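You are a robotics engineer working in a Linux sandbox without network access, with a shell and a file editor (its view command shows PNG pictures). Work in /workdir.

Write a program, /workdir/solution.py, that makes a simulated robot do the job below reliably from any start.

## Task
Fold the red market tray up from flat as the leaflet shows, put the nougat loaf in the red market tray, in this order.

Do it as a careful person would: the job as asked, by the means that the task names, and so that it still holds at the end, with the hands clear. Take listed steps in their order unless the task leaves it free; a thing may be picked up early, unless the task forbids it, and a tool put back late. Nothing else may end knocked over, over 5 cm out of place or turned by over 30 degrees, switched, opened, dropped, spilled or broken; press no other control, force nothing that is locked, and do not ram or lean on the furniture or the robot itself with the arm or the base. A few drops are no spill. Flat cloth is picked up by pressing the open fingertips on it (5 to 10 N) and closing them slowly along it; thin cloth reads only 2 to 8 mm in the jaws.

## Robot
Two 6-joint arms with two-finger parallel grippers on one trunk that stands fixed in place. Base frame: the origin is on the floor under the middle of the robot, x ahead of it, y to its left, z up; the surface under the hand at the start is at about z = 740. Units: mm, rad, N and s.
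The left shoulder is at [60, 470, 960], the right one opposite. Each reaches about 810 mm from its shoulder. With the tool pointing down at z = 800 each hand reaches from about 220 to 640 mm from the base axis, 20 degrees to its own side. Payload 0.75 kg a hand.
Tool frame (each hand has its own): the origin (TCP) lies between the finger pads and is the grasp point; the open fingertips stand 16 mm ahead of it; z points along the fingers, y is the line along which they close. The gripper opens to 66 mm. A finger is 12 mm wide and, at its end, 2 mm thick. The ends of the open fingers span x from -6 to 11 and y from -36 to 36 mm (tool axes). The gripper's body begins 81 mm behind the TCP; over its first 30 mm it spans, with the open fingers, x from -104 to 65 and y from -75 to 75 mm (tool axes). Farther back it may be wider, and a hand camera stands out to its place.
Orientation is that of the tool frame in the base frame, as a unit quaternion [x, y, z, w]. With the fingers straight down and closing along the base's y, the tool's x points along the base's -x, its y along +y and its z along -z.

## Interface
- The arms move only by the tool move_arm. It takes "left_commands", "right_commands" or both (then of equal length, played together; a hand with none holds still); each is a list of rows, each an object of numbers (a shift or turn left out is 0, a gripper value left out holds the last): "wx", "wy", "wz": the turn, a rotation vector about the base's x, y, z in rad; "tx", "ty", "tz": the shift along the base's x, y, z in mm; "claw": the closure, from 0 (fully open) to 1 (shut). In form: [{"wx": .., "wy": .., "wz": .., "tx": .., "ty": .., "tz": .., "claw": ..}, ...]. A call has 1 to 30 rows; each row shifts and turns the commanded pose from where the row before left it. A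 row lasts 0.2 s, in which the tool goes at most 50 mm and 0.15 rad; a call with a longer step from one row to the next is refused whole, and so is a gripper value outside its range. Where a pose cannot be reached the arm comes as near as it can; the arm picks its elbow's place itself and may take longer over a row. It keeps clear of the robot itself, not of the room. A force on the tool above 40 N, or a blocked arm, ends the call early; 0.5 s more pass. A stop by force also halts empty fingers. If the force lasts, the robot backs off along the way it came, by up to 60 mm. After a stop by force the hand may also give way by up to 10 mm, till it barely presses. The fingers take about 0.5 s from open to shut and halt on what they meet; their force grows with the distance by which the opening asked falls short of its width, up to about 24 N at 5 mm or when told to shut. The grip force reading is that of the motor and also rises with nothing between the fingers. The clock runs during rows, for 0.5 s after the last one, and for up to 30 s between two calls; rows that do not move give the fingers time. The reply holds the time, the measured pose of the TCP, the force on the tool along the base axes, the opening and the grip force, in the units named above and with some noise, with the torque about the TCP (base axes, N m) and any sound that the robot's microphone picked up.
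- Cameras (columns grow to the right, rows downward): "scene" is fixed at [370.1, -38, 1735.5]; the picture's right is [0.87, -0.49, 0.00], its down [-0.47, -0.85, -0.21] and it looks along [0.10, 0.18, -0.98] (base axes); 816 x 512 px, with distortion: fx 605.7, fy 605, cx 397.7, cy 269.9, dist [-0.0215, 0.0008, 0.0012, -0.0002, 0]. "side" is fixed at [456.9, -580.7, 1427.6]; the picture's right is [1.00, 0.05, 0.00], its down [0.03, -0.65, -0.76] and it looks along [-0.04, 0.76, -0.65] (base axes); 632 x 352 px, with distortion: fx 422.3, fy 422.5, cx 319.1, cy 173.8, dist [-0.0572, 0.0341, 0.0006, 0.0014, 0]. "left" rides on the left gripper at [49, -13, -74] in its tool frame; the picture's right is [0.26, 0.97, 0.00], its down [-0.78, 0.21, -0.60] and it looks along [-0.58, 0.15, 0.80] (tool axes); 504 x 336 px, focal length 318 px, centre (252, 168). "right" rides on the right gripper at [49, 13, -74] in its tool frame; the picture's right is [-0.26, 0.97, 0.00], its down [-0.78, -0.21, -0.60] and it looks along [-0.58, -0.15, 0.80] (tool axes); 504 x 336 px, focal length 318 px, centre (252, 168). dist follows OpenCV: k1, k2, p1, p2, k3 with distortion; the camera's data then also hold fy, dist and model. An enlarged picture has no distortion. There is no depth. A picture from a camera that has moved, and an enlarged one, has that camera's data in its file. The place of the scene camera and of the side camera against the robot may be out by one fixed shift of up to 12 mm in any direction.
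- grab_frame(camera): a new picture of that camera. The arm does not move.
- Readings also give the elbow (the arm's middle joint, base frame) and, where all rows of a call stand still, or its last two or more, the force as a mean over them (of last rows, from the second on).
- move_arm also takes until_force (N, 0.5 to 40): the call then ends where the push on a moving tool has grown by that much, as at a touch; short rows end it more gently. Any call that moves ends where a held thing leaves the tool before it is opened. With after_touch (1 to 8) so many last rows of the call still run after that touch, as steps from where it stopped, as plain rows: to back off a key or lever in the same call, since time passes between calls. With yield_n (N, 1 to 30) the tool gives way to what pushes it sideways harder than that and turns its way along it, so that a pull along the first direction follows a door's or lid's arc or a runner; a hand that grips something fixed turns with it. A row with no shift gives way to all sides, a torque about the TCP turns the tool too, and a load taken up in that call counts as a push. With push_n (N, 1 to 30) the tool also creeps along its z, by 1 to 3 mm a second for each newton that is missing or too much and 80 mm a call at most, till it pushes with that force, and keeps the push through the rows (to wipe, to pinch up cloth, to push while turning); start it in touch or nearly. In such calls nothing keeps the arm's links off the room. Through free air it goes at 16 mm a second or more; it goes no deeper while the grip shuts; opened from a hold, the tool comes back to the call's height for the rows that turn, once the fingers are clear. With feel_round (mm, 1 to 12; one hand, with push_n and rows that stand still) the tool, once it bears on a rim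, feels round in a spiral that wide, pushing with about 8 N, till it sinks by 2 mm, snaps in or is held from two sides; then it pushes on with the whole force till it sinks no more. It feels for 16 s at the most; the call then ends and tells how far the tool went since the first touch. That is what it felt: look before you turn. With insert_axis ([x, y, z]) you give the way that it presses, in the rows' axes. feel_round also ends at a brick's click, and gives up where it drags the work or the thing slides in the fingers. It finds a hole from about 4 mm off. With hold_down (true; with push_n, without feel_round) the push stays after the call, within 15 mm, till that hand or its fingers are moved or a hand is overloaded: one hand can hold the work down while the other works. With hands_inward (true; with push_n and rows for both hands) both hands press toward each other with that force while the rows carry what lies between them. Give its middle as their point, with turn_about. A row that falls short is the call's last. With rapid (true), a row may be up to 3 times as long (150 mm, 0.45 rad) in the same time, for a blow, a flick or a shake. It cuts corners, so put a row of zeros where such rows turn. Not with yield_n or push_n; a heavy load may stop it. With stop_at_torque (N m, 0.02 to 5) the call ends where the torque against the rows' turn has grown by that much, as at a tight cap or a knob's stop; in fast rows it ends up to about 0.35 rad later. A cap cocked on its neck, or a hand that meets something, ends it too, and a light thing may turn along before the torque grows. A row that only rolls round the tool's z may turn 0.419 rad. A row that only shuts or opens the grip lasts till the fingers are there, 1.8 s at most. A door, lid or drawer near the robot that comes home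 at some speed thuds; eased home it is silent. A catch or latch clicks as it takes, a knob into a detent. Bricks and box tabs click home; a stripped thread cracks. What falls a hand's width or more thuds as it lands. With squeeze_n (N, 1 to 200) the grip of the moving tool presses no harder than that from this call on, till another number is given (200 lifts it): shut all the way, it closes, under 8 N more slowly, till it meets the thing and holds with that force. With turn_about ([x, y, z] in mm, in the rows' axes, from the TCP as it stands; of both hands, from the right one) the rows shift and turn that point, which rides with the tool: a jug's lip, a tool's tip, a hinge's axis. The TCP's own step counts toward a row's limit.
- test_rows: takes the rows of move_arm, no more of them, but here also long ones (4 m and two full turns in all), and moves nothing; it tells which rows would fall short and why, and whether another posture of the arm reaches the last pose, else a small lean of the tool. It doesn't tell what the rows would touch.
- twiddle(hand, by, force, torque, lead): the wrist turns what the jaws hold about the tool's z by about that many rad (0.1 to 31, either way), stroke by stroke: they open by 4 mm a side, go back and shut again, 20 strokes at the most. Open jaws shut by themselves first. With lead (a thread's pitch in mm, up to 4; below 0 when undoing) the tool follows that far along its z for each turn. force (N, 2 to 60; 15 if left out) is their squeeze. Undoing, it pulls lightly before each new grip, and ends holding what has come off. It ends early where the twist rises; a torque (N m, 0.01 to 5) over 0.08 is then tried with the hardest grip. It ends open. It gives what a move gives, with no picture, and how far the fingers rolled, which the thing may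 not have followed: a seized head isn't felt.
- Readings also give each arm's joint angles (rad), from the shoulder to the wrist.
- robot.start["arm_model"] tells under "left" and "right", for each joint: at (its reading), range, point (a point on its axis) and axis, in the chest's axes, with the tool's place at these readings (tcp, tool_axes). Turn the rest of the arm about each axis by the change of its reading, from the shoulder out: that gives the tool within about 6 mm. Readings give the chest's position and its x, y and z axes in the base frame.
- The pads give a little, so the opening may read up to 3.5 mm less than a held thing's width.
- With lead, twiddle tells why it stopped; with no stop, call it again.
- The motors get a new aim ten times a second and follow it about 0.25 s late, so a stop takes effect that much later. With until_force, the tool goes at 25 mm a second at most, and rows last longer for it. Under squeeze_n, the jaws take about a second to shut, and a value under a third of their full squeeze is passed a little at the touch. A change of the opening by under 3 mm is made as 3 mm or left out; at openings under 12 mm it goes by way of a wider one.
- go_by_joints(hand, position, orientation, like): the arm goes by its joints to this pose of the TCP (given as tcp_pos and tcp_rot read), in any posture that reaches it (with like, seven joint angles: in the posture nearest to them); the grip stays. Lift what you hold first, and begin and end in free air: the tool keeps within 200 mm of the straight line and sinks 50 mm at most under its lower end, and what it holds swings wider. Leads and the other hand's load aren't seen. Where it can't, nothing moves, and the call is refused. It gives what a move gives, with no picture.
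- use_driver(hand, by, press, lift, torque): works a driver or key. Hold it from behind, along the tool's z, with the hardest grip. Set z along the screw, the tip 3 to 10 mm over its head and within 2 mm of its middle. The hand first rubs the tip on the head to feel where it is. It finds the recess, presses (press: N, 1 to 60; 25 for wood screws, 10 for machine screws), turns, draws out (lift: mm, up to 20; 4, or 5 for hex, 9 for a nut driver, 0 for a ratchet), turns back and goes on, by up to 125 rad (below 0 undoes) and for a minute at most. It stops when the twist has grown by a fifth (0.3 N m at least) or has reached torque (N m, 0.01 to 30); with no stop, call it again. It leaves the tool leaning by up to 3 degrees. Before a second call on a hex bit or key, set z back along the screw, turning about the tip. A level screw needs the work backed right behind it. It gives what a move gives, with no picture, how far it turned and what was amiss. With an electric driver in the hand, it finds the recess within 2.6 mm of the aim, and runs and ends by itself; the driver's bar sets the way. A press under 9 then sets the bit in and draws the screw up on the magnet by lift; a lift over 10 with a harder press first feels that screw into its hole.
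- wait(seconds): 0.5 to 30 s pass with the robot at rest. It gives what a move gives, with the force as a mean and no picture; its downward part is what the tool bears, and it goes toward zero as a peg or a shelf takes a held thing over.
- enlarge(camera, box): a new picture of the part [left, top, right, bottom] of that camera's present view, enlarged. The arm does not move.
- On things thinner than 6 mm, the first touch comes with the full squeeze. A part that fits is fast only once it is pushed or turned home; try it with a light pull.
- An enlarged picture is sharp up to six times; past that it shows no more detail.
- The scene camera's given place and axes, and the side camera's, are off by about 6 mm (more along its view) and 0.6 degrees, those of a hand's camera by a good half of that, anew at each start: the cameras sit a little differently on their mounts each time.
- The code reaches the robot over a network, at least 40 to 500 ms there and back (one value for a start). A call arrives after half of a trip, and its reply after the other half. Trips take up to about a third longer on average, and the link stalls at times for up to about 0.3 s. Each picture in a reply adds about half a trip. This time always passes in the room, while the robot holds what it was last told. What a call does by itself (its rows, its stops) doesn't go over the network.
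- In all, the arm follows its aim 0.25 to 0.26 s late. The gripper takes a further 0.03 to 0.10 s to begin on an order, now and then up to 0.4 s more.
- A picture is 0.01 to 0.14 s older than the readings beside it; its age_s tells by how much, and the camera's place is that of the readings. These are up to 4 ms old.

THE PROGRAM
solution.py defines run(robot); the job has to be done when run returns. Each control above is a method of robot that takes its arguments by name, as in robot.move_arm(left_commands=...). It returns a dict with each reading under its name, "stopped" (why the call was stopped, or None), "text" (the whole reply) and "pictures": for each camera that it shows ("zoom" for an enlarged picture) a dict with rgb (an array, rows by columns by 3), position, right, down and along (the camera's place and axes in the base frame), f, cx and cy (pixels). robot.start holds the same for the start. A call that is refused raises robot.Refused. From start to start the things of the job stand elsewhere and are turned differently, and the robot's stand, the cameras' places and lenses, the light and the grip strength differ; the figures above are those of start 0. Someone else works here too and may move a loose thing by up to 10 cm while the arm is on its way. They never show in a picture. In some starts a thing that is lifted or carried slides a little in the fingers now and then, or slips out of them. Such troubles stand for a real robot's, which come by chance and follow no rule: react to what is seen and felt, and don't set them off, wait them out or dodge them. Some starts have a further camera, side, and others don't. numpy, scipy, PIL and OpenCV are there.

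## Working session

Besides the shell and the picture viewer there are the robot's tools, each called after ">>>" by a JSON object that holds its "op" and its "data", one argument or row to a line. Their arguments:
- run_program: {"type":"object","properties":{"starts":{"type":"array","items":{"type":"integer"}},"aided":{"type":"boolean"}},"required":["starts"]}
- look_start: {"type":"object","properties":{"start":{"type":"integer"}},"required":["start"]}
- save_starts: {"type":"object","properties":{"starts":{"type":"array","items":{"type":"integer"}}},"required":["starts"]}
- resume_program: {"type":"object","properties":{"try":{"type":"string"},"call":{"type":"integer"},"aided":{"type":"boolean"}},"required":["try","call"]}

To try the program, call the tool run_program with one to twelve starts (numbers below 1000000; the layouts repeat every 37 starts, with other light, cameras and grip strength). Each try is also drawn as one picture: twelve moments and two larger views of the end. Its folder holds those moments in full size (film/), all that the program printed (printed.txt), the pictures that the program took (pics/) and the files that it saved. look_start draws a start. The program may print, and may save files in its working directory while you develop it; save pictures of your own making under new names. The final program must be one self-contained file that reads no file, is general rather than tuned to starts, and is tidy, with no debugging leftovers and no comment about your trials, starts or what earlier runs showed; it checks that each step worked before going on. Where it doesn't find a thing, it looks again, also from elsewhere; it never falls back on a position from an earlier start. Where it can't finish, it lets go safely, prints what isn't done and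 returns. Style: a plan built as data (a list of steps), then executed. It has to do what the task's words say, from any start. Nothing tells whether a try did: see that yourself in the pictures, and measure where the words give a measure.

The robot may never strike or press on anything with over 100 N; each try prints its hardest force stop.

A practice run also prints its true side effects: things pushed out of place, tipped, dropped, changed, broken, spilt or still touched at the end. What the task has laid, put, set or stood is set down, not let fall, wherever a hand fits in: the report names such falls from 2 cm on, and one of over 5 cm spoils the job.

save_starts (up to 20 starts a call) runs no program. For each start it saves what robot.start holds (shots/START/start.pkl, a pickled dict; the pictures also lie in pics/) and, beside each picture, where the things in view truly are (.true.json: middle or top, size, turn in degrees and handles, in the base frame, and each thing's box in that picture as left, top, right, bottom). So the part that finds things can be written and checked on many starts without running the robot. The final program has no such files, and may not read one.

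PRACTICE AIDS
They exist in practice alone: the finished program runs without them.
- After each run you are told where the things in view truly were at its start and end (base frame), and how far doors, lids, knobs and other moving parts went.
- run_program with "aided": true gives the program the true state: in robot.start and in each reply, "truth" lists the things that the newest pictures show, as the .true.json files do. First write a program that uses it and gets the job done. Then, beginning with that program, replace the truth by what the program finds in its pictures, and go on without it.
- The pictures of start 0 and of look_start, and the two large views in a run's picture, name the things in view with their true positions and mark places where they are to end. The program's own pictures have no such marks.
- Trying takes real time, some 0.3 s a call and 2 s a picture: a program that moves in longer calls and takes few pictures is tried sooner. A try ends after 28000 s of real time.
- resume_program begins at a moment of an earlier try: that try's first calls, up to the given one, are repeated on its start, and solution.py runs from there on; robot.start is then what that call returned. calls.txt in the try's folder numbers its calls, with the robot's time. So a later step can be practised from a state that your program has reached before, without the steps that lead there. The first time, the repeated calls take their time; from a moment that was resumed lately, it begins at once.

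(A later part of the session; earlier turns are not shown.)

```bash
cd /workdir && cat src/b_vision.py
```

```text
# ---------------------------------------------------------------- pictures

def camera_pose(picture):
    axes = np.transpose([picture["right"], picture["down"], picture["along"]])
    return shift(*picture["position"]) @ turn(Rotation.from_matrix(axes).as_rotvec())


class View:
    """A picture without distortion, its camera, and what is card and what is table in it."""

    def __init__(self, picture, pose):
        self.pose = pose
        self.focal = picture["f"]
        self.centre = vec(picture["cx"], picture["cy"]) - 0.5
        self.rgb = picture["rgb"].astype(np.float32)
        red, green, blue = np.moveaxis(self.rgb, 2, 0)
        self.redness = red - (green + blue) / 2
        self.card = self.redness > 0.35 * red + 8
        self.table = np.percentile(green[~self.card], 80)
        self.light = green / self.table
        self.evidence = np.where(self.card, 1, -1.0 * (self.light > 0.55)).astype(np.float32)

    def project(self, points, pose=None):
        local = carry(inverse(self.pose if pose is None else pose), points)
        return self.centre + self.focal * local[..., :2] / np.maximum(local[..., 2:], 1)

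    def sample(self, image, pixels):
        return map_coordinates(image, [pixels[..., 1], pixels[..., 0]], order=1, cval=np.nan)


# ---------------------------------------------------------------- the tray

# The tray's frame lies on the table under the middle of the floor, x along the tray.
CARD = 2.0                          # thickness
HALF_LENGTH, HALF_WIDTH = 90.5, 52.0
HEIGHT = 47.0
EAR_CREASE, TOP_CREASE, INNER_CREASE, FLAP_END = 88.5, 137.5, 142.0, 188.1

Panel = namedtuple("Panel", "parent crease outward corners")


def blank_panels():
    """The panels of the flat blank. Ends are numbered by the sign of x, sides by that of y."""
    def mirrored(half):
        return [(x, y) for x, y in half] + [(x, -y) for x, y in reversed(half)]

    panels = {"floor": Panel(None, None, None, np.array(mirrored([(-90.5, 52), (90.5, 52)])))}
    for side in (1, -1):
        corners = np.array([(-88.7, 52), (88.7, 52), (88.7, 99.1), (-88.7, 99.1)]) * (1, side)
        panels["wall", side] = Panel("floor", vec(0, side * HALF_WIDTH, 1), vec(0, side, 0), corners)
        for end in (1, -1):
            corners = np.array([(88.5, 54), (133.4, 54), (136.4, 57), (136.4, 81.5), (111, 96), (88.5, 97.5)])
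            panels["ear", end, side] = Panel(("wall", side), vec(end * EAR_CREASE, 0, 1), vec(end, 0, 0),
                                             corners * (end, side))
    for end in (1, -1):
        parent = "floor"
        for name, half in (("outer", [(HALF_LENGTH, 53), (138.5, 53)]),
                           ("top", [(TOP_CREASE, 50), (INNER_CREASE, 49.8)]),
                           ("inner", [(INNER_CREASE, 49.8), (FLAP_END, 46.8)])):
            panels[name, end] = Panel(parent, vec(end * half[0][0], 0, 1), vec(end, 0, 0),
                                      np.array(mirrored(half)) * (end, 1))
            parent = name, end
    return panels


def rim_samples(corners, spacing=4.0):
    """Points along the edges of a panel, on its two faces, and the direction of the edge."""
    points, directions = [], []
    for a, b in zip(corners, np.roll(corners, -1, axis=0)):
        length = np.linalg.norm(b - a)
        for t in np.arange(3, length - 2, spacing) / length:
            x, y = a + (b - a) * t
            if not (abs(x) > FLAP_END - 0.1 and 15 < abs(y) < 40):      # the tabs stand out here
                points.append([(x, y, 0.1), (x, y, CARD - 0.1)])
                directions.append((*(b - a) / length, 0))
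    return np.array(points), np.array(directions)


PANELS = blank_panels()
CREASES = [name for name in PANELS if name != "floor"]
WALLS = [("wall", side) for side in (1, -1)]
RIMS = {name: rim_samples(panel.corners) for name, panel in PANELS.items()}


class Tray:
    """Where the tray is and how far each crease is folded: x, y, yaw and the crease angles."""

    def __init__(self, values):
        self.values = np.array(values, float)

    def __getitem__(self, crease):
        return self.values[3 + CREASES.index(crease)]

    def __setitem__(self, crease, angle):
        self.values[3 + CREASES.index(crease)] = angle

    @property
    def place(self):
        return self.values[:3]

    @property
    def pose(self):
        return on_table(self.place)

    def moved(self, place):
        return Tray([*place, *self.values[3:]])

    def placed(self):
        """For each panel, the pose that takes its points from the flat blank to the base frame."""
        poses = {"floor": self.pose}
        for name, angle in zip(CREASES, self.values[3:]):
            parent, crease, outward, _ = PANELS[name]
            fold = turn(vec(outward[1], -outward[0], 0) * np.radians(angle))
            poses[name] = poses[parent] @ shift(*crease) @ fold @ shift(*-crease)
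        return poses

    def folded(self, angles):
        """The tray with some of its creases at other angles."""
        return Tray([*self.values[:3], *(angles.get(name, self[name]) for name in CREASES)])

    def crease(self, name, along=0.0):
        """A frame on a crease, so far along the tray's x or y: its y points to the parent panel."""
        parent, point, outward, _ = PANELS[name]
        point = point + along * np.abs(outward[[1, 0, 2]])
        return self.placed()[parent] @ shift(*point) @ rot_z(np.degrees(np.arctan2(outward[0], -outward[1])))

    def rim(self):
        poses = self.placed()
        return (np.concatenate([carry(poses[name], RIMS[name][0]) for name in PANELS]),
                np.concatenate([RIMS[name][1] @ poses[name][:3, :3].T for name in PANELS]))

    def silhouette(self, project, shape):
        mask = np.zeros(shape, np.uint8)
        for name, pose in self.placed().items():
            corners = [(x, y, z) for x, y in PANELS[name].corners for z in (0, CARD)]
            pixels = np.clip(project(carry(pose, corners)), -4000, 4000)
            cv2.fillConvexPoly(mask, cv2.convexHull(np.int32(pixels * 8)), 1, shift=3)
        return mask


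def match_outline(view, pose, tray, reach):
    """Pair points on the tray's outline with the card's edge, looked for within reach pixels."""
    points, directions = tray.rim()
    pixels = view.project(points, pose)
    along = view.project(points[:, 0] + directions, pose) - pixels[:, 0]
    normals = along[:, ::-1] * (1, -1) / (np.linalg.norm(along, axis=1)[:, None] + 1e-9)
    mask = tray.silhouette(lambda p: view.project(p, pose), view.card.shape).astype(np.float32)
    middle, half = pixels.mean(axis=1), np.abs(np.sum((pixels[:, 1] - pixels[:, 0]) * normals, axis=1)) / 2
    ahead, behind = (view.sample(mask, middle + normals * sign * (half + 3)[:, None]) for sign in (1, -1))
    normals *= np.where(ahead < 0.1, 1, -1)[:, None]
    index = np.flatnonzero((ahead < 0.1) & (behind > 0.9) | (behind < 0.1) & (ahead > 0.9))
    normals = normals[index]
    face = np.argmax(np.sum(pixels[index] * normals[:, None], axis=2), axis=1)
    pixels = pixels[index, face]

    steps = np.arange(-reach - 4, reach + 7)
    lines = pixels[:, None] + normals[:, None] * steps[:, None]
    redness, light = view.sample(view.redness, lines), view.sample(view.light, lines)
    card = view.sample(view.card.astype(np.float32), lines)
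    i = np.arange(3, len(steps) - 6)
    level = (redness[:, i - 3] + redness[:, i + 4]) / 2
    edge = ((redness[:, i] >= level) & (redness[:, i + 1] < level) & (card[:, i - 3] > 0.9)
            & (redness[:, i + 4] < 0.35 * redness[:, i - 3]) & (light[:, i + 5] > 0.55))
    offsets = np.where(edge, steps[i] + (redness[:, i] - level) / (redness[:, i] - redness[:, i + 1] + 1e-6), 1e3)
    offsets = offsets[np.arange(len(index)), np.abs(offsets).argmin(axis=1)]
    found = np.abs(offsets) <= reach
    return index[found], face[found], normals[found], (pixels + normals * offsets[:, None])[found]


Fit = namedtuple("Fit", "tray cameras covariance count")


def fit_outline(views, tray, doubt, camera_doubt, reaches):
    """Fit the tray's values, and a step of each camera, to the card's edges in the views.

    The doubts are the standard deviations of the first guess; 0 keeps a value as it is."""
    size = len(tray.values)
    doubt = np.r_[np.broadcast_to(doubt, size), np.tile(np.repeat(camera_doubt, 3), len(views))]
    free = np.flatnonzero(doubt)

    def unpack(x):
        change = np.zeros(len(doubt))
        change[free] = x * doubt[free]
        return Tray(tray.values + change[:size]), change[size:].reshape(-1, 6)

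    def misses(x):
        model, steps = unpack(x)
        points = model.rim()[0]
        return np.concatenate([
            np.sum((view.project(points[index, face], displaced(view.pose, step)) - edges) * normals, axis=1)
            for view, step, (index, face, normals, edges) in zip(views, steps, pairs)])

    x = np.zeros(len(free))
    for reach in reaches:
        model, steps = unpack(x)
        pairs = [match_outline(view, displaced(view.pose, step), model, reach) for view, step in zip(views, steps)]
        scale, miss = max(0.5, reach / 6), misses(x)
        jacobian = np.transpose([(misses(x + 1e-3 * unit) - miss) / 1e-3 for unit in np.eye(len(x))])
        for _ in range(4):
            weight = 0.25 / (scale ** 2 + miss ** 2)
            information = jacobian.T @ (jacobian * weight[:, None]) + np.eye(len(x))
            change = -np.linalg.solve(information, jacobian.T @ (weight * miss) + x)
            x, miss = x + change, miss + jacobian @ change
    covariance = np.zeros((len(doubt), len(doubt)))
    covariance[np.ix_(free, free)] = np.linalg.inv(information) * np.outer(doubt[free], doubt[free])
    return Fit(*unpack(x), covariance, int(np.sum(np.abs(miss) < 1)))


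def search_tray(views, tray, yaws, cell=4.0):
    """The place and yaw at which the tray, folded as it is, covers the red in the views best, and how well (up to 1)."""
    xs, ys, half = np.arange(50, 850, cell), np.arange(-500, 650, cell), int(230 / cell)
    table = grid(xs, ys, [TABLE])[:, :, 0]
    evidence = {view: np.nan_to_num(view.sample(view.evidence, view.project(table))) for view in views}

    def cover(view, yaw):
        def shadow(points):
            """Where points appear on the table, in cells from the corner of the template."""
            eye = view.pose[:3, 3]
            cast = eye + (points - eye) * (TABLE - eye[2]) / (points[:, 2:] - eye[2])
            return (cast[:, :2] - tray.place[:2])[:, ::-1] / cell + half

        template = tray.moved([*tray.place[:2], yaw]).silhouette(shadow, (2 * half + 1,) * 2)
        return cv2.filter2D(evidence[view], -1, template / np.float32(template.sum()), borderType=cv2.BORDER_CONSTANT)

    scores = np.array([np.mean([cover(view, yaw) for view in views], axis=0) for yaw in yaws])
    k, i, j = np.unravel_index(scores.argmax(), scores.shape)
    return tray.moved([xs[i], ys[j], yaws[k]]), scores.max()


def read_tray(views, expected, before, creases):
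    """The tray as the views show it.

    These creases have been worked on: they may be as expected, as they were before, or in between."""
    doubt = np.r_[6, 6, 3, [15 if name in creases else 2 for name in CREASES]]
    changed = any(abs(expected[name] - before[name]) > 15 for name in creases)
    found = []
    for share in (0, 0.5, 1) if changed else (0,):
        guess = expected.folded({name: expected[name] + share * (before[name] - expected[name]) for name in creases})
        guess, _ = search_tray(views, guess, guess.place[2] + np.arange(-40, 41, 4))
        tray = fit_outline(views, guess, doubt, (1, 0.002), (16, 12, 8, 5, 3, 3)).tray
        cover = sum(view.evidence[tray.silhouette(view.project, view.card.shape) > 0].sum() for view in views)
        found.append((cover * (1 - 0.004 * share), tray))
    return max(found, key=lambda entry: entry[0])[1]


# ---------------------------------------------------------------- calibration

Sight = namedtuple("Sight", "arm angles camera weight")


def sight_of(arm, view, blank):
    """The pose of a hand's camera against the flat blank, or None where too little of it shows."""
    fit = fit_outline([view], blank, 0, (15, 0.07), (60, 45, 30, 20, 12, 8, 5, 3, 3))
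    if fit.count < 50:
        return None
    floor = np.diag(vec(0.2, 0.2, 0.2, 0.001, 0.001, 0.001) ** 2)
    weight = np.linalg.cholesky(np.linalg.inv(fit.covariance[-6:, -6:] / 4 + floor)).T
    return Sight(arm, arm.angles, inverse(blank.pose) @ displaced(view.pose, fit.cameras[0]),
                 weight @ np.kron(np.eye(2), blank.pose[:3, :3]))


def calibrate(arms, mounts, groups):
    """Fit joint zeros, camera mounts and the blank's place to groups of (blank, sights of it)."""
    doubt = np.r_[np.tile(np.r_[np.radians(vec(1, 1, 1, 2, 2, 2)), 5, 5, 5, [0.007] * 3], len(arms)),
                  np.tile([15, 15, 2], len(groups))]

    def unpack(x):
        x = x * doubt
        hands = {arm: (x[12 * i:12 * i + 6], displaced(mounts[arm], x[12 * i + 6:12 * i + 12]))
                 for i, arm in enumerate(arms)}
        return hands, [blank.values[:3] + change for (blank, _), change in zip(groups, x[12 * len(arms):].reshape(-1, 3))]

    def misses(x):
        hands, places = unpack(x)
        found = [x]
        for (_, sights), place in zip(groups, places):
            to_blank = inverse(Tray(place).pose)
            for arm, angles, camera, weight in sights:
                zero, mount = hands[arm]
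                found.append(weight @ difference(to_blank @ arm.forward(angles + zero)[0] @ mount, camera))
        return np.concatenate(found)

    result = least_squares(misses, np.zeros(len(doubt)), loss="soft_l1", f_scale=2.5, max_nfev=15)
    hands, places = unpack(result.x)
    for arm in arms:
        arm.zero, arm.mount = hands[arm]
        arm.aim = arm.tool
    return places, np.sqrt(np.mean(result.fun[len(doubt):] ** 2))
```

```bash
cd /workdir && cat src/c_room.py src/d_plans.py
```

```text
# ---------------------------------------------------------------- the room

PLATFORM_FRONT, PLATFORM_TOP, PLATFORM_UNDERSIDE = 190.0, 835.0, 772.0      # of the robot's own platform
FINISHED_TRAY = 2 * vec(HALF_LENGTH, HALF_WIDTH, HEIGHT / 2) + CARD
LOAF = vec(144, 54, 34)
LOAF_CORNERS = LOAF * [(0.5, 0.5, 1), (-0.5, 0.5, 1), (-0.5, -0.5, 1), (0.5, -0.5, 1)]
LOAF_GROUND = np.arange(250, 720, 6), np.arange(-480, 250, 6), np.arange(0, 180, 5)         # where it may lie
LOAF_CONTRAST = 0.13
LOAF_SQUEEZE = 6.2
LEAFLET_HALF_WIDTH, LEAFLET_HEIGHT, LEAFLET_LEAN = 210.0, 265.0, 30.0
# The two dark red drawings on the leaflet: to the right of and up from the middle of its foot.
DRAWINGS = ([(50, 33), (188, 33), (188, 113), (50, 113)],
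            [(-3, 31), (37, 54), (38, 82), (-54, 124), (-96, 103), (-95, 76)])


class Room:
    """What the hands and the tray have to keep clear of. Places are (x, y, yaw)."""

    def __init__(self):
        self.near_edge = PLATFORM_FRONT
        self.leaflet = None         # the middle of its foot; its x points to the back
        self.loaf = None
        self.tray = None            # only while it is finished and the loaf is being moved

    def clearance(self, points):
        """About how far each point is from the nearest obstacle."""
        flat = np.float32(points).reshape(-1, 3).T

        def seen_from(place):
            pose = np.float32(inverse(on_table(place)))
            return pose[:3, :3] @ flat + pose[:3, 3:]

        gaps = np.maximum(flat[0] - PLATFORM_FRONT, np.maximum(flat[2] - PLATFORM_TOP, PLATFORM_UNDERSIDE - flat[2]))
        if self.leaflet is not None:
            back, along, up = seen_from(self.leaflet)
            beside = np.maximum(np.abs(along) - LEAFLET_HALF_WIDTH, up - LEAFLET_HEIGHT)
            gaps = np.minimum(gaps, np.maximum(up * sin(LEAFLET_LEAN) - back * cos(LEAFLET_LEAN), beside))
        for place, (length, width, height) in ((self.loaf, LOAF), (self.tray, FINISHED_TRAY)):
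            if place is not None:
                x, y, up = np.abs(seen_from(place))
                gaps = np.minimum(gaps, np.maximum(np.maximum(x - length / 2, y - width / 2), up - height))
        return gaps.reshape(points.shape[:-1])


def edge_pairs(corners, gap, count):
    """For each edge of an anticlockwise polygon, points just inside it and just outside it."""
    corners = np.array(corners, float)
    edges = np.roll(corners, -1, axis=0) - corners
    outward = edges[:, ::-1] * (1, -1) / np.linalg.norm(edges, axis=1)[:, None]
    points = corners[:, None] + edges[:, None] * np.linspace(0.1, 0.9, count)[:, None]
    return np.array([points - gap * outward[:, None], points + gap * outward[:, None]])


def best_place(view, image, pairs, score, axes):
    """Of a grid of places, the one at which the image steps down best across a thing's edges."""
    places = grid(*axes).reshape(-1, 3)
    scores = []
    for some in np.array_split(places, len(places) // 5000 + 1):
        pixels = view.project(carry(on_table(some), pairs.reshape(-1, 3))).astype(np.float32)
        values = cv2.remap(image, pixels, None, cv2.INTER_LINEAR, borderValue=np.nan)
        scores.append(score(*np.moveaxis(values.reshape(-1, *pairs.shape[:-1]), 1, 0)))
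    scores = np.concatenate(scores)
    return places[scores.argmax()], scores.max()


def mean_seen(values, axis):
    """The mean of the values that lie within the picture."""
    return np.nansum(values, axis) / np.maximum(np.isfinite(values).sum(axis), 1)


def around(place, span, step):
    return [np.arange(-span, span + step / 2, step) + value for value in place]


def find_leaflet(view, tray):
    """The leaflet's place, by its two dark drawings, and how well they show (up to 1)."""
    blank = cv2.dilate(tray.silhouette(view.project, view.card.shape), np.ones((7, 7)))
    image = cv2.blur(np.float32(view.card & (blank == 0)), (3, 3))

    def pairs(gap):
        right, up = np.moveaxis(np.concatenate([edge_pairs(corners, gap, 3) for corners in DRAWINGS], axis=1), -1, 0)
        return np.stack([up * sin(LEAFLET_LEAN), -right, up * cos(LEAFLET_LEAN)], axis=-1)

    def score(inside, outside):
        return np.nan_to_num(inside - outside).mean(axis=(1, 2))

    axes = np.arange(400, 900, 10), np.arange(-250, 550, 10), np.arange(-30, 31, 6)
    place, quality = best_place(view, image, pairs(9), score, axes)
    return best_place(view, image, pairs(2.5), score, around(place, 9, 1))[0], quality


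def find_near_edge(view):
    """The table's edge on the robot's side: where the picture turns dark going towards the robot."""
    xs = np.arange(400, PLATFORM_FRONT, -4)
    pixels = view.project(grid(xs, np.arange(-200, 400, 10), [TABLE])[:, :, 0])
    dark = view.sample(np.float32((view.light < 0.55) & (view.rgb[..., 0] < 0.7 * view.table)), pixels)
    shares = np.nansum(dark, axis=1) / np.maximum(np.isfinite(dark).sum(axis=1), 1)
    beyond = np.flatnonzero(np.convolve(shares > 0.6, np.ones(4), "valid") == 4)
    return float(xs[beyond[0]]) if len(beyond) else PLATFORM_FRONT


def find_loaf(view, axes, share=0.7):
    """The loaf's place on a grid, by its pale top, and the contrast of its edges; such a share of them must show."""
    image = cv2.GaussianBlur(np.minimum(view.rgb[..., 0], 1.15 * view.rgb[..., 1]) / view.table, (3, 3), 0.6)

    def pairs(gap):
        flat = edge_pairs(LOAF_CORNERS[:, :2], gap, 5)
        return np.concatenate([flat, np.full(flat.shape[:-1] + (1,), LOAF[2])], axis=-1)

    def score(inside, outside):
        steps = np.minimum(np.fmin.reduce(inside, axis=(1, 2), keepdims=True) - outside, 0.25)
        seen = np.isfinite(steps)
        weakest = np.where(seen.any(axis=2), mean_seen(steps, 2), 1).min(axis=1)
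        return (mean_seen(steps, (1, 2)) + weakest) / 2 * (seen.mean(axis=(1, 2)) >= share)

    def sharpness(inside, outside):
        return mean_seen(np.minimum(inside - outside, 0.25), (1, 2))

    place, contrast = best_place(view, image, pairs(6), score, axes)
    place = best_place(view, image, pairs(3), sharpness, around(place, 6, 1))[0]
    return best_place(view, image, pairs(1.5), sharpness, around(place, 2, 0.5))[0], contrast


# ---------------------------------------------------------------- ways to move the hands

# One way to do a thing: what the skill needs to know, the telling poses of the fingertips and
# states of the tray by which it is rated, and what counts against it beyond these.
Option = namedtuple("Option", "choice poses trays handicap", defaults=((), 0.0))
Bite = namedtuple("Bite", "opening entry touch shut out")

RUN_UP = 40.0           # the fingers go straight in from this far back
WALL_LIMIT = 131.0      # as far as the creases round the floor go
EAR_TUCK = 148.0        # from where an ear springs back to square


def springs_back_to(angle):
    """Where a crease comes to rest after it has been folded to an angle."""
    return 0.66 * (angle - 14)


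def run_up(pose):
    return pose @ shift(0, 0, -RUN_UP)


def on_panel(crease, angle, out, pitch, flip):
    """Fingertips so far out from a crease, with the jaws parallel to its panel folded to the angle."""
    return crease @ rot_x(90 - angle) @ shift(0, 0, out) @ rot_y(pitch) @ flip


def bite_of(crease, rest, angle, pitch, flip, least=8):
    """How to grip a flap that rests at one angle with jaws that stand at a steeper one.

    The lower finger goes in clear of the flap's edge, moves up to it and stays there while the
    jaws shut; the fingertips then hold the flap so far out from its crease."""
    gap, slope = HEIGHT * sin(angle - rest), np.tan(np.radians(angle - rest))
    lowest = 1 + 8 * sin(abs(pitch))

    def out_for(lower_finger):
        return max((lowest - lower_finger * cos(angle)) / sin(angle), least + lowest)

    def tips(lower_finger, opening):
        return (crease @ rot_x(90 - angle) @ shift(0, lower_finger + opening / 2, out_for(lower_finger))
                @ rot_y(pitch) @ flip)

    depth = HEIGHT * cos(angle - rest) - out_for(-gap)
    opening = depth * slope + 22
    return Bite(opening, tips(-gap - 10, opening), tips(-gap - 1, opening), tips(-gap - 1, depth * slope + 4),
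                HEIGHT - depth / cos(angle - rest) + 1)


def edged(tray, across, turned=0.0):
    """The tray, turned and moved along its own y."""
    return tray.moved([*carry(tray.pose @ rot_z(turned), vec(0, across, 0))[:2], tray.place[2] + turned])


def pinch_options(tray, ear):
    """One fingertip on the card beside the ear's crease, the other at the ear's edge."""
    level = tray.crease(ear, 68 * ear[2]) @ shift(0, OPEN / 2 - 53, -1)
    for flip in FLIPS:
        yield Option((level, flip), [level @ flip, level @ rot_x(-45) @ flip], [tray])


def lift_options(tray, ear):
    """Grip an ear that stands up a little, turn the blank by it if that helps, and raise its wall."""
    _, end, side = ear
    angle, shares = np.clip(tray[ear] + 26, 50, 75), np.r_[0, np.linspace(0, 1, 13), 0.8, 0.58]
    for turned, away in product((0, -35, 35), (0, 45)):
        trays = [edged(tray, away * side * share * (i < 14), turned * (i > 0)).folded({("wall", side): 64 * share})
                 for i, share in enumerate(shares)]
        creases = [state.crease(ear, 70 * side) for state in trays]
        for flip, pitch in product(FLIPS, side * end * vec(5, 15, 25, 35)):
            bite = bite_of(creases[0], tray[ear], angle, pitch, flip)
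            path = [on_panel(crease, angle - 5 * share, bite.out, pitch, flip) for crease, share in zip(creases, shares)]
            yield Option((bite, path, trays[-1].place), [run_up(bite.entry), bite.entry, *path[1:14:4]],
                         [tray, trays[1], trays[13]], abs(turned) / 250 + away / 900)


def bend_options(tray, wall):
    """Grip a long wall that stands up a little and fold it as far as it goes."""
    rest = tray[wall]
    angle = max(rest, np.clip(rest + 27, 55, 75))
    angles = np.r_[np.linspace(angle, WALL_LIMIT, 12), springs_back_to(WALL_LIMIT) + 5]
    facing = tray["wall", -wall[1]] > 45        # the gripper's rail then has to pass over the other wall
    for away, along in product((0, 45), (0, 55, -55)):
        trays = [edged(tray, away * wall[1] * min(1, i / 9)).folded({wall: a}) for i, a in enumerate(angles)]
        creases = [state.crease(wall, along) for state in trays]
        for flip, pitch in product(FLIPS, (0, 10, -10) if facing else (0, 25, -25)):
            bite = bite_of(creases[0], rest, angle, pitch, flip, 24 if facing or rest > 45 else 14)
            path = [on_panel(crease, a, bite.out, pitch, flip) for crease, a in zip(creases, angles)]
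            yield Option((bite, path, trays[-1].place), [run_up(bite.entry), bite.entry, path[5], path[8], path[11]],
                         [tray, trays[-1]], away / 900 + abs(along) / 1000 + facing * abs(pitch) / 100)


def hold_options(tray, end):
    """Grip the near wall, leaning away from the end that is worked on."""
    wall = "wall", 1
    crease = tray.crease(wall, -45 * end)
    for pitch in (25, 35):
        grips = [on_panel(crease, angle, 22, pitch * end, FLIPS[end < 0]) for angle in (max(tray[wall], 84), 91)]
        yield Option(grips, [run_up(grips[0]), *grips], [tray])


def tuck_options(tray, ear):
    """Grip an ear of a standing wall from above and turn it in."""
    _, end, side = ear
    wall = "wall", side
    states = [(tray[wall], tray[ear]), *((86, a) for a in np.linspace(tray[ear], EAR_TUCK, 18)),
              (82, springs_back_to(EAR_TUCK) + 4)]
    creases = [tray.folded({wall: angle}).crease(ear, 70 * side) for angle, _ in states]
    for flip in FLIPS:
        path = [on_panel(crease, angle, 33, 90 * side * end, flip) for crease, (_, angle) in zip(creases, states)]
        yield Option(path, [run_up(path[0]), *path[::3]], [tray])


def behind(crease, angle, out, slope, opening, flip):
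    """One fingertip on the back of a panel that is folded to the angle; the fingers stand at that slope."""
    return Way(crease @ rot_x(90 - angle) @ shift(0, -1, out) @ rot_x(angle - slope) @ shift(0, opening / 2, 0) @ flip,
               opening=opening)


def crease_options(tray, end):
    """Scoop an end up, clamp the inner wall and the narrow top as one, fold them up and then push them right over."""
    outer, top, inner = ((name, end) for name in ("outer", "top", "inner"))
    flat = tray.folded({outer: 0, top: 0, inner: 0})
    for flip in FLIPS:
        scoop = [behind(flat.crease(outer), angle, out, 48, opening, flip)
                 for angle, out, opening in ((1.5, 85, 32), (47, 78, 32), (47, 70, 16), (47, HEIGHT - 1, 16))]
        fold = [on_panel(flat.folded({outer: raised}).crease(top), folded, -1, 0, flip)
                for raised, folded in ((47, 0), (42, 15), (35, 35), (20, 70), (10, 90), (7, 65))]
        push = [behind(flat.crease(top), angle, out, slope, 22, flip)
                for angle, out, slope in ((55, 12, 70), (58, 38, 65), (85, 35, 80), (110, 31, 95), (130, 27, 105),
                                          (145, 24, 110), (156, 22, 110), (125, 28, 100), (88, 36, 88))]
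        yield Option((scoop, fold, push), [run_up(scoop[0].pose), scoop[0].pose, *fold[:5:2], push[6].pose], [tray])


def roll_options(tray, end):
    """Push the outer wall up with one finger, then roll the inner wall over and down with the other."""
    outer, inner = ("outer", end), ("inner", end)
    upright = tray.folded({outer: 90, ("top", end): 90})
    for flip in FLIPS:
        ways = [behind(tray.crease(outer), angle, 38, 45, OPEN, flip)
                for angle in (np.clip(tray[outer] - 14, 3, 25), 40, 60, 70, 80, 90)]
        for angle, out, slope in ((69, 26, 45), (95, 26, 55), (115, 28, 68), (135, 33, 82), (148, 40, 90), (155, 47, 90)):
            touch = upright.crease(inner) @ rot_x(180 - angle) @ shift(0, -1, out)
            opening = (carry(inverse(tray.crease(outer)), touch[:3, 3])[1] + 1.5) / sin(slope)
            ways.append(Way(touch @ rot_x(angle + 90 - slope) @ shift(0, -opening / 2, 0) @ flip, opening=opening))
        shut = tray.crease(outer) @ shift(0, 2, 4) @ flip
        yield Option((ways, shut), [run_up(ways[0].pose), *(way.pose for way in ways[::3]), shut], [tray])


def square_options(tray, wall):
    """Grip a long wall of the closed tray and set it upright."""
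    for flip, pitch in product(FLIPS, (0, 25, -25)):
        poses = [on_panel(tray.crease(wall), angle, 22, pitch, flip) for angle in (tray[wall], 93)]
        yield Option(poses, [run_up(poses[0]), *poses])


def top_options(tray, end):
    """Both fingertips on the narrow top of a closed end."""
    for flip in FLIPS:
        pose = tray.pose @ shift((HALF_LENGTH - 2.5) * end, 0, FINISHED_TRAY[2]) @ flip
        yield Option(pose, [pose])


def route_to(start, goal):
    """Closely spaced places on the straight way from one place to another."""
    change = np.subtract(goal, start)
    return np.linspace(start, goal, int(max(np.linalg.norm(change[:2]) / 15, abs(change[2]) / 6)) + 2)


def along_route(grips, route):
    """Options for taking a thing along a route by one of these grips, which are given in its frame."""
    for grip in grips:
        path = on_table(route) @ grip
        yield Option(path, [run_up(path[0]), *path[::len(path) // 5 + 1], path[-1]])


def floor_grips():
    """Open fingertips on the middle of the tray's floor."""
    return [shift(0, 0, 1 + 7 * sin(lean)) @ rot_z(heading) @ rot_y(-lean) @ DOWN
            for lean in (0, 15, 28) for heading in range(0, 360, 30)]


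def wall_grips(tray):
    """Jaws on a long wall that stands up."""
    return [inverse(tray.pose) @ on_panel(tray.crease(wall), tray[wall], 22, pitch, flip)
            for wall in WALLS if tray[wall] > 60 for pitch in (0, 22, -22) for flip in FLIPS]


def loaf_grips():
    """Jaws on the long sides of the loaf, at its middle."""
    return [shift(0, 0, 5 + 7 * sin(abs(pitch))) @ rot_y(pitch) @ flip
            for pitch in (0, 15, -15, 28, -28, 38, -38) for flip in FLIPS]


def tipped(along, x, z, angle):
    """The loaf with its left end raised by the angle and its underside, so far along, at x and z."""
    return shift(x, 0, z) @ rot_y(-angle) @ shift(-along)


# A grip that leaves no dent bears only part of the loaf, so it is walked over the tray's right end:
# first it is leant on the wall by its left end, then it is seesawed in by its right end.
LOAF_WAITS, LOAF_LEANS = -192.0, -124.5     # its middle in the tray's frame, were it lying flat
LEFT_END_GRIP = shift(54, 0, 5) @ FLIPS[1]
RIGHT_END_GRIP = shift(-54, 0, 6) @ rot_y(-11) @ FLIPS[1]
SEESAW = np.array([tipped(*row) for row in (
    (44, -91.5, 49, 25), (44, -91.5, 49, 12), (38, -90, 49, 0), (8, -85, 49, -3), (4, -85, 49, -15), (-4, -85, 49, -28),
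    (-12, -85, 49, -34), (72, 10, 2, -31), (72, 40, 2, -27), (72, 62, 2, -22), (72, 66, 2, -12), (72, 71, 2, 0))])


def leaning_path(place, tray):
    """Poses of the loaf: its left end goes up, is drawn over the tray's wall and comes down on it."""
    goal = [*carry(tray.pose, vec(LOAF_LEANS, 0, 0))[:2], tray.place[2]]
    stages = [(place, 0), (place, 15), *((stop, 30) for stop in route_to(place, goal)), (goal, 24)]
    return np.array([on_table(stop) @ tipped(-LOAF[0] / 2, -LOAF[0] / 2, 0, angle) for stop, angle in stages])


def above_loaf(grip):
    """The grip, drawn back along the fingers till they are just clear of the loaf."""
    return grip @ shift(0, 0, (LOAF[2] + 16 - grip[2, 3]) / grip[2, 2])
```

```bash
cd /workdir && sed -n 1,300p src/e_job.py
```

```text
# ---------------------------------------------------------------- the job

def downward(newtons):
    return vec(0, 0, -newtons)


class Scene:
    """The robot, and what it has seen of the tray and the room."""

    def __init__(self, robot):
        self.rig = Rig(robot)
        self.room = self.rig.room
        self.left, self.right = self.rig.left, self.rig.right
        self.tray = Tray([400, 100, 90] + [0] * len(CREASES))
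        self.seen = self.tray.folded({})       # as it was at the last look
        self.misfit = np.inf
        self.tabs = {1: 0, -1: 0}       # how many have been heard to click at each end

    def arm_at(self, end):
        """The tray lies across the table with its end 1 on the left and its side 1 near the robot."""
        return self.left if end == 1 else self.right

    def park(self, *arms):
        self.rig.travel({arm: shift(300, 430 * arm.side, 945) @ DOWN for arm in arms}, OPEN, squeeze_n=200)

    def views(self):
        """Pictures of the table: the whole scene, and then from the hands for as long as more are asked for."""
        yield self.rig.scene_view()
        for arm, x, y in ((self.right, 470, -250), (self.right, 450, -60), (self.left, 430, 100), (self.left, 450, 260)):
            yield self.watch(arm, vec(x, y, TABLE), 400, 35)

    def locate_blank(self):
        for view in self.views():
            blank, cover = search_tray([view], self.tray, np.arange(0, 180, 4))
            if cover > 0.5:
                doubt = np.r_[10, 10, 4, np.zeros(len(CREASES))]
                self.tray = fit_outline([view], blank, doubt, (0, 0), (8, 5, 3, 3)).tray
                return
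        raise Failed("the blank is not to be seen")

    def locate_loaf(self):
        for view in self.views():
            place, contrast = find_loaf(view, LOAF_GROUND)
            if contrast > LOAF_CONTRAST:
                self.room.loaf = place
                return
        raise Failed("the loaf is not to be seen")

    def survey(self):
        """Find the flat blank, the leaflet, the table's edge and the loaf."""
        view = self.rig.scene_view()
        self.locate_blank()
        leaflet, quality = find_leaflet(view, self.tray)
        self.room.leaflet = leaflet if quality > 0.4 else None
        self.room.near_edge = find_near_edge(view)
        self.locate_loaf()

    def viewpoints(self, arm, centre, distances):
        """Easy poses of the fingertips from which the hand's camera looks at a place, and from how far."""
        yaw, roll, pitch, distance = grid(np.radians(np.arange(0, 360, 15)), *[np.radians(vec(0, 15, -15, 30, -30))] * 2,
                                          distances).reshape(-1, 4).T
        tools = np.tile(np.eye(4), (len(yaw), 1, 1))
        tools[:, :3, :3] = spun(yaw, 2) @ spun(roll, 0) @ spun(pitch, 1) @ DOWN[:3, :3]
        target = carry(arm.mount, distance[:, None] * vec(0, -0.13, 1))
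        tools[:, :3, 3] = centre - np.einsum("nij,nj->ni", tools[:, :3, :3], target)
        tips = tools @ shift(*TIP)
        easy = ((tools @ arm.mount)[:, 2, 2] < -0.6) & (tips[:, 2, 3] > TABLE + 65) & (arm.strain(tips[:, None], self.room) < 1)
        return tips[easy], distance[easy]

    def varied_viewpoints(self, arm, count=6):
        """Views of the blank from close by, in postures that differ as much as they can."""
        tips, distance = self.viewpoints(arm, self.tray.pose[:3, 3], np.arange(290, 500, 40))
        angles = arm.posture(tips @ shift(*-TIP))
        chosen, apart = [], np.linalg.norm(angles - angles.mean(axis=0), axis=1)
        for _ in range(count):
            chosen.append((apart / distance ** 2).argmax())
            apart = np.linalg.norm(angles[:, None] - angles[chosen], axis=2).min(axis=1)
        return tips[sorted(chosen, key=lambda i: angles[i, 5])]

    def calibrate(self):
        """Learn from the flat blank what the joint readings and the cameras' places are off by."""
        sights = []
        for arm in (self.left, self.right):
            for tips in self.varied_viewpoints(arm):
                self.rig.travel({arm: tips})
                sights.append(sight_of(arm, self.rig.hand_view(arm), self.tray))
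            self.park(arm)
        mounts = {arm: arm.mount for arm in (self.left, self.right)}
        places, self.misfit = calibrate([self.left, self.right], mounts, [(self.tray, [s for s in sights if s])])
        self.tray = self.tray.moved(places[0])
        self.park(self.left, self.right)
        view = self.rig.scene_view(self.tray.pose[:3, 3], 230)
        self.rig.scene_error += fit_outline([view], self.tray, 0, (10, 0.01), (60, 40, 20, 12, 8, 5, 3)).cameras[0]

    def get_ready(self):
        self.park(self.left, self.right)
        self.survey()
        self.calibrate()
        self.survey()

    def watch(self, arm, centre, distance=400, slope=50):
        """Take a picture of a place with a hand's camera, from the side of that hand."""
        options = []
        for heading, lean in product((-90, -70, -50), (slope - 28, slope - 38)):
            tool = rot_z(heading * arm.side) @ rot_y(-lean) @ DOWN
            tool[:3, 3] = centre - carry(tool @ arm.mount, vec(0, -0.15, 1) * distance)
            options.append(Option(tool @ shift(*TIP), [tool @ shift(*TIP)]))
        self.rig.travel({arm: self.easiest(arm, options)}, OPEN, squeeze_n=200)
        return self.rig.hand_view(arm)

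    def look(self, arm, *creases):
        """See where the tray is now and how it is folded; these creases have been worked on."""
        centre = self.tray.pose[:3, 3]
        views = [self.watch(arm, centre), self.rig.scene_view(centre, 250)]
        self.seen = read_tray(views, self.tray, self.seen, creases)
        self.tray = self.seen.folded({})

    def rate(self, arm, options, motions):
        """For each option and each motion of the tray, how awkward that would be: up to 1 will do."""
        crowding = {id(tray): tray for option in options for tray in option.trays}
        crowding = {key: self.crowding(tray, motions) for key, tray in crowding.items()}
        return np.array([np.max([arm.strain(motions[:, None] @ option.poses, self.room),
                                 *(crowding[id(tray)] for tray in option.trays)], axis=0) + option.handicap
                         for option in options])

    def crowding(self, tray, motions):
        return (50 - self.room.clearance(carry(motions, tray.rim()[0][::6, 1])).min(axis=1)) / 40

    def easiest(self, arm, options):
        """The choice of the first option that is easy enough, else that of the easiest."""
        options = list(options)
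        return options[np.maximum(self.rate(arm, options, np.eye(4)[None])[:, 0], 0.75).argmin()].choice

    def handier(self, options):
        return min((self.left, self.right), key=lambda arm: self.rate(arm, options, np.eye(4)[None]).min())

    def stations(self):
        """A grid of places to which the tray might be moved; only a standing wall lets it be turned."""
        yaws = (80, 90, 100) if wall_grips(self.tray) else self.tray.place[2:]
        return grid(np.arange(self.room.near_edge + 90, 480, 14), np.arange(-50, 330, 35), yaws)

    def strain_at(self, places, needs):
        """How awkward it would be with the tray at each of these places to meet all needs (arm, options)."""
        motions = on_table(places.reshape(-1, 3)) @ inverse(self.tray.pose)
        strains = [self.rate(arm, list(options), motions).min(axis=0) for arm, options in needs]
        return np.max(strains, axis=0).reshape(places.shape[:-1])

    def best_station(self, needs, later):
        """Where the tray had best be for the needs, and if possible for later ones; and the strain there."""
        places, here = self.stations(), self.tray.place
        halfway = on_table((places + here).reshape(-1, 3) / 2) @ inverse(self.tray.pose)
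        strains = np.maximum(self.strain_at(places, needs), self.crowding(self.tray, halfway).reshape(places.shape[:-1]))
        cost = (np.maximum(strains, 0.8) + maximum_filter(strains, (3, 1, 1)) / 3
                + np.linalg.norm((places - here)[..., :2], axis=-1) / 2000 + np.abs(places[..., 2] - 90) / 200)
        if later:
            cost += np.minimum(self.strain_at(places, later), 1.2) / 2
        return places.reshape(-1, 3)[cost.argmin()], strains.flat[cost.argmin()]


class Hands(Scene):
    """Single moves of the hands."""

    def approach(self, arm, pose, opening, squeeze=200):
        """Travel to a place behind the pose, along the fingers, and go in."""
        self.rig.travel({arm: self.rig.aloft(run_up(pose))}, opening, squeeze_n=squeeze)
        self.rig.move({arm: [Way(run_up(pose))]}, free=True)
        self.rig.move({arm: [Way(pose)]}, step=12)

    def shut(self, arm, *poses):
        """Go through the poses and shut the jaws at the last; tells whether they hold card."""
        self.rig.move({arm: [*map(Way, poses), Way(poses[-1], opening=0)]}, rest=3)
        return arm.opening > 0.4

    def release(self, arm, pose, opening):
        """Go to the pose, open the jaws there and draw the fingers off."""
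        self.rig.move({arm: [Way(pose), Way(pose), Way(pose, opening=opening), Way(pose),
                             Way(pose @ shift(0, 0, -RUN_UP - 10))]})

    def withdraw(self):
        """Open both jaws where they are and take the hands away."""
        for arm in (self.right, self.left):
            self.let_up(arm, min(OPEN, arm.opening + 16))
        self.park(self.left, self.right)

    def let_up(self, arm, opening=None):
        """Take the load off the fingertips where they are, then lift them."""
        tips, arm.aim = arm.tips, arm.tool
        self.rig.move({arm: [Way(tips), Way(shift(0, 0, 3) @ tips, opening=opening), Way(shift(0, 0, 12) @ tips),
                             Way(shift(0, 0, 70) @ tips)]})

    def drag(self, arm, path):
        """Press the fingertips on the blank and pull it along."""
        self.approach(arm, path[0], 56)
        pull = path[-1, :3, 3] - path[0, :3, 3]
        force = downward(9) + 2.5 * pull / (np.linalg.norm(pull) + 2)
        self.rig.move({arm: [Way(path[0], downward(9))] + [Way(pose, force) for pose in path[1:]]}, rest=2)
        aim = path[-1]
        for _ in range(3):
            miss = difference(path[-1], arm.tips) * (1, 1, 0, 0, 0, 1)
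            if np.linalg.norm(miss[:2]) > 4 or abs(miss[5]) > 0.04:
                aim = displaced(aim, miss)
                self.rig.move({arm: [Way(aim, force)]}, step=10, rest=1)
        self.let_up(arm)

    def slide(self, arm, path):
        """Take the tray by a long wall and slide it along."""
        self.approach(arm, path[0], 30)
        if self.shut(arm, path[0]):
            self.rig.move({arm: [Way(shift(0, 0, 1) @ pose) for pose in path]})
            self.release(arm, path[-1], 30)
        else:
            self.release(arm, path[0], 30)

    def move_tray(self, goal):
        grips = wall_grips(self.tray)
        options = list(along_route(grips or floor_grips(), route_to(self.tray.place, goal)))
        arm = self.handier(options)
        (self.slide if grips else self.drag)(arm, self.easiest(arm, options))
        self.tray = self.tray.moved(goal)
        self.look(arm)

    def make_room(self, list_needs, now=None):
        """Move the tray till so many of the needs, which are listed anew for each place of it, can be met."""
        for _ in range(4):
            needs = list_needs()
            here = self.strain_at(self.tray.place, needs[:now])
            if here < 0.97 and self.tray.place[0] > self.room.near_edge + 75:
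                return
            goal, there = self.best_station(needs[:now], needs[now or len(needs):])
            if here < there + 0.08 and self.tray.place[0] > self.room.near_edge + 75:
                return
            self.move_tray(goal)


class Job(Hands):
    """The steps of the job."""

    def pinch_ear(self, arm, ear, press=13):
        """Start a flat ear: one fingertip holds the card down, the other lifts the ear's edge."""
        level, flip = self.easiest(arm, pinch_options(self.tray, ear))
        force = downward(press)
        self.approach(arm, shift(0, 0, 10) @ level @ rot_x(3) @ flip, OPEN)
        self.rig.move({arm: [Way(level @ rot_x(3) @ flip, force * share) for share in (0, 0, 0.3, 0.6, 1)]}, step=3)
        for roll in np.arange(2.3, -1, -0.35):
            tips = level @ rot_x(roll)
            self.rig.move({arm: [Way(tips @ flip, force)]})
            if arm.moment @ level[:3, 0] > -0.01 * press:
                break
        self.rig.move({arm: [Way(tips @ flip, force, 44)]}, rest=5, squeeze_n=7)
        pivot = tips @ shift(0, arm.opening / 2, 0)
        self.rig.move({arm: [Way(pivot @ rot_x(-tilt) @ flip, force) for tilt in np.arange(0, 46, 2.5)]},
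                      point=TIP + vec(0, flip[1, 1] * arm.opening / 2, 0))
        self.let_up(arm, OPEN)
        self.tray[ear] = 22

    def seize(self, arm, bite):
        self.approach(arm, bite.entry, bite.opening)
        return self.shut(arm, bite.touch, bite.touch, bite.shut)

    def lift_wall(self, arm, ear):
        bite, path, place = self.easiest(arm, lift_options(self.tray, ear))
        if not self.seize(arm, bite):
            return self.release(arm, bite.shut, 30)
        self.rig.move({arm: [Way(pose) for pose in path[:-2]]}, rest=12)
        self.rig.move({arm: [Way(path[-2])]}, step=15)
        self.release(arm, path[-1], 36)
        self.tray = self.tray.moved(place).folded({("wall", ear[2]): 30})

    def bend_wall(self, arm, wall):
        bite, path, place = self.easiest(arm, bend_options(self.tray, wall))
        if not self.seize(arm, bite):
            return self.release(arm, bite.shut, 30)
        self.rig.move({arm: [Way(pose) for pose in path[:-1]]}, rest=1)
        self.rig.wait(5)
        self.release(arm, path[-1], 30)
        self.tray = self.tray.moved(place).folded({wall: 72})

    def wall_needs(self, ear):
        """What is left to do to raise the wall of this ear."""
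        tray, wall, needs = self.tray, ("wall", ear[2]), []
        if tray[wall] < 18:
            if tray[ear] < 13:
                needs.append(pinch_options(tray, ear))
                tray = tray.folded({ear: 24})
            needs.append(lift_options(tray, ear))
            tray = tray.folded({wall: 30})
        return [(self.left, list(options)) for options in (*needs, bend_options(tray, wall))]

    def walls_up(self):
        return sum(self.tray[wall] > 71 for wall in WALLS)

    def next_ear(self):
        """The ear by which to go on: the one furthest along, or else the first that is easy, the far wall first."""
        ears = [("ear", end, side) for side in (-1, 1) for end in (1, -1) if self.tray["wall", side] <= 71]
        needs = {ear: self.wall_needs(ear) for ear in ears}
        strains = {}
        for ear in ears:
            if len(needs[ear]) < 3:
```

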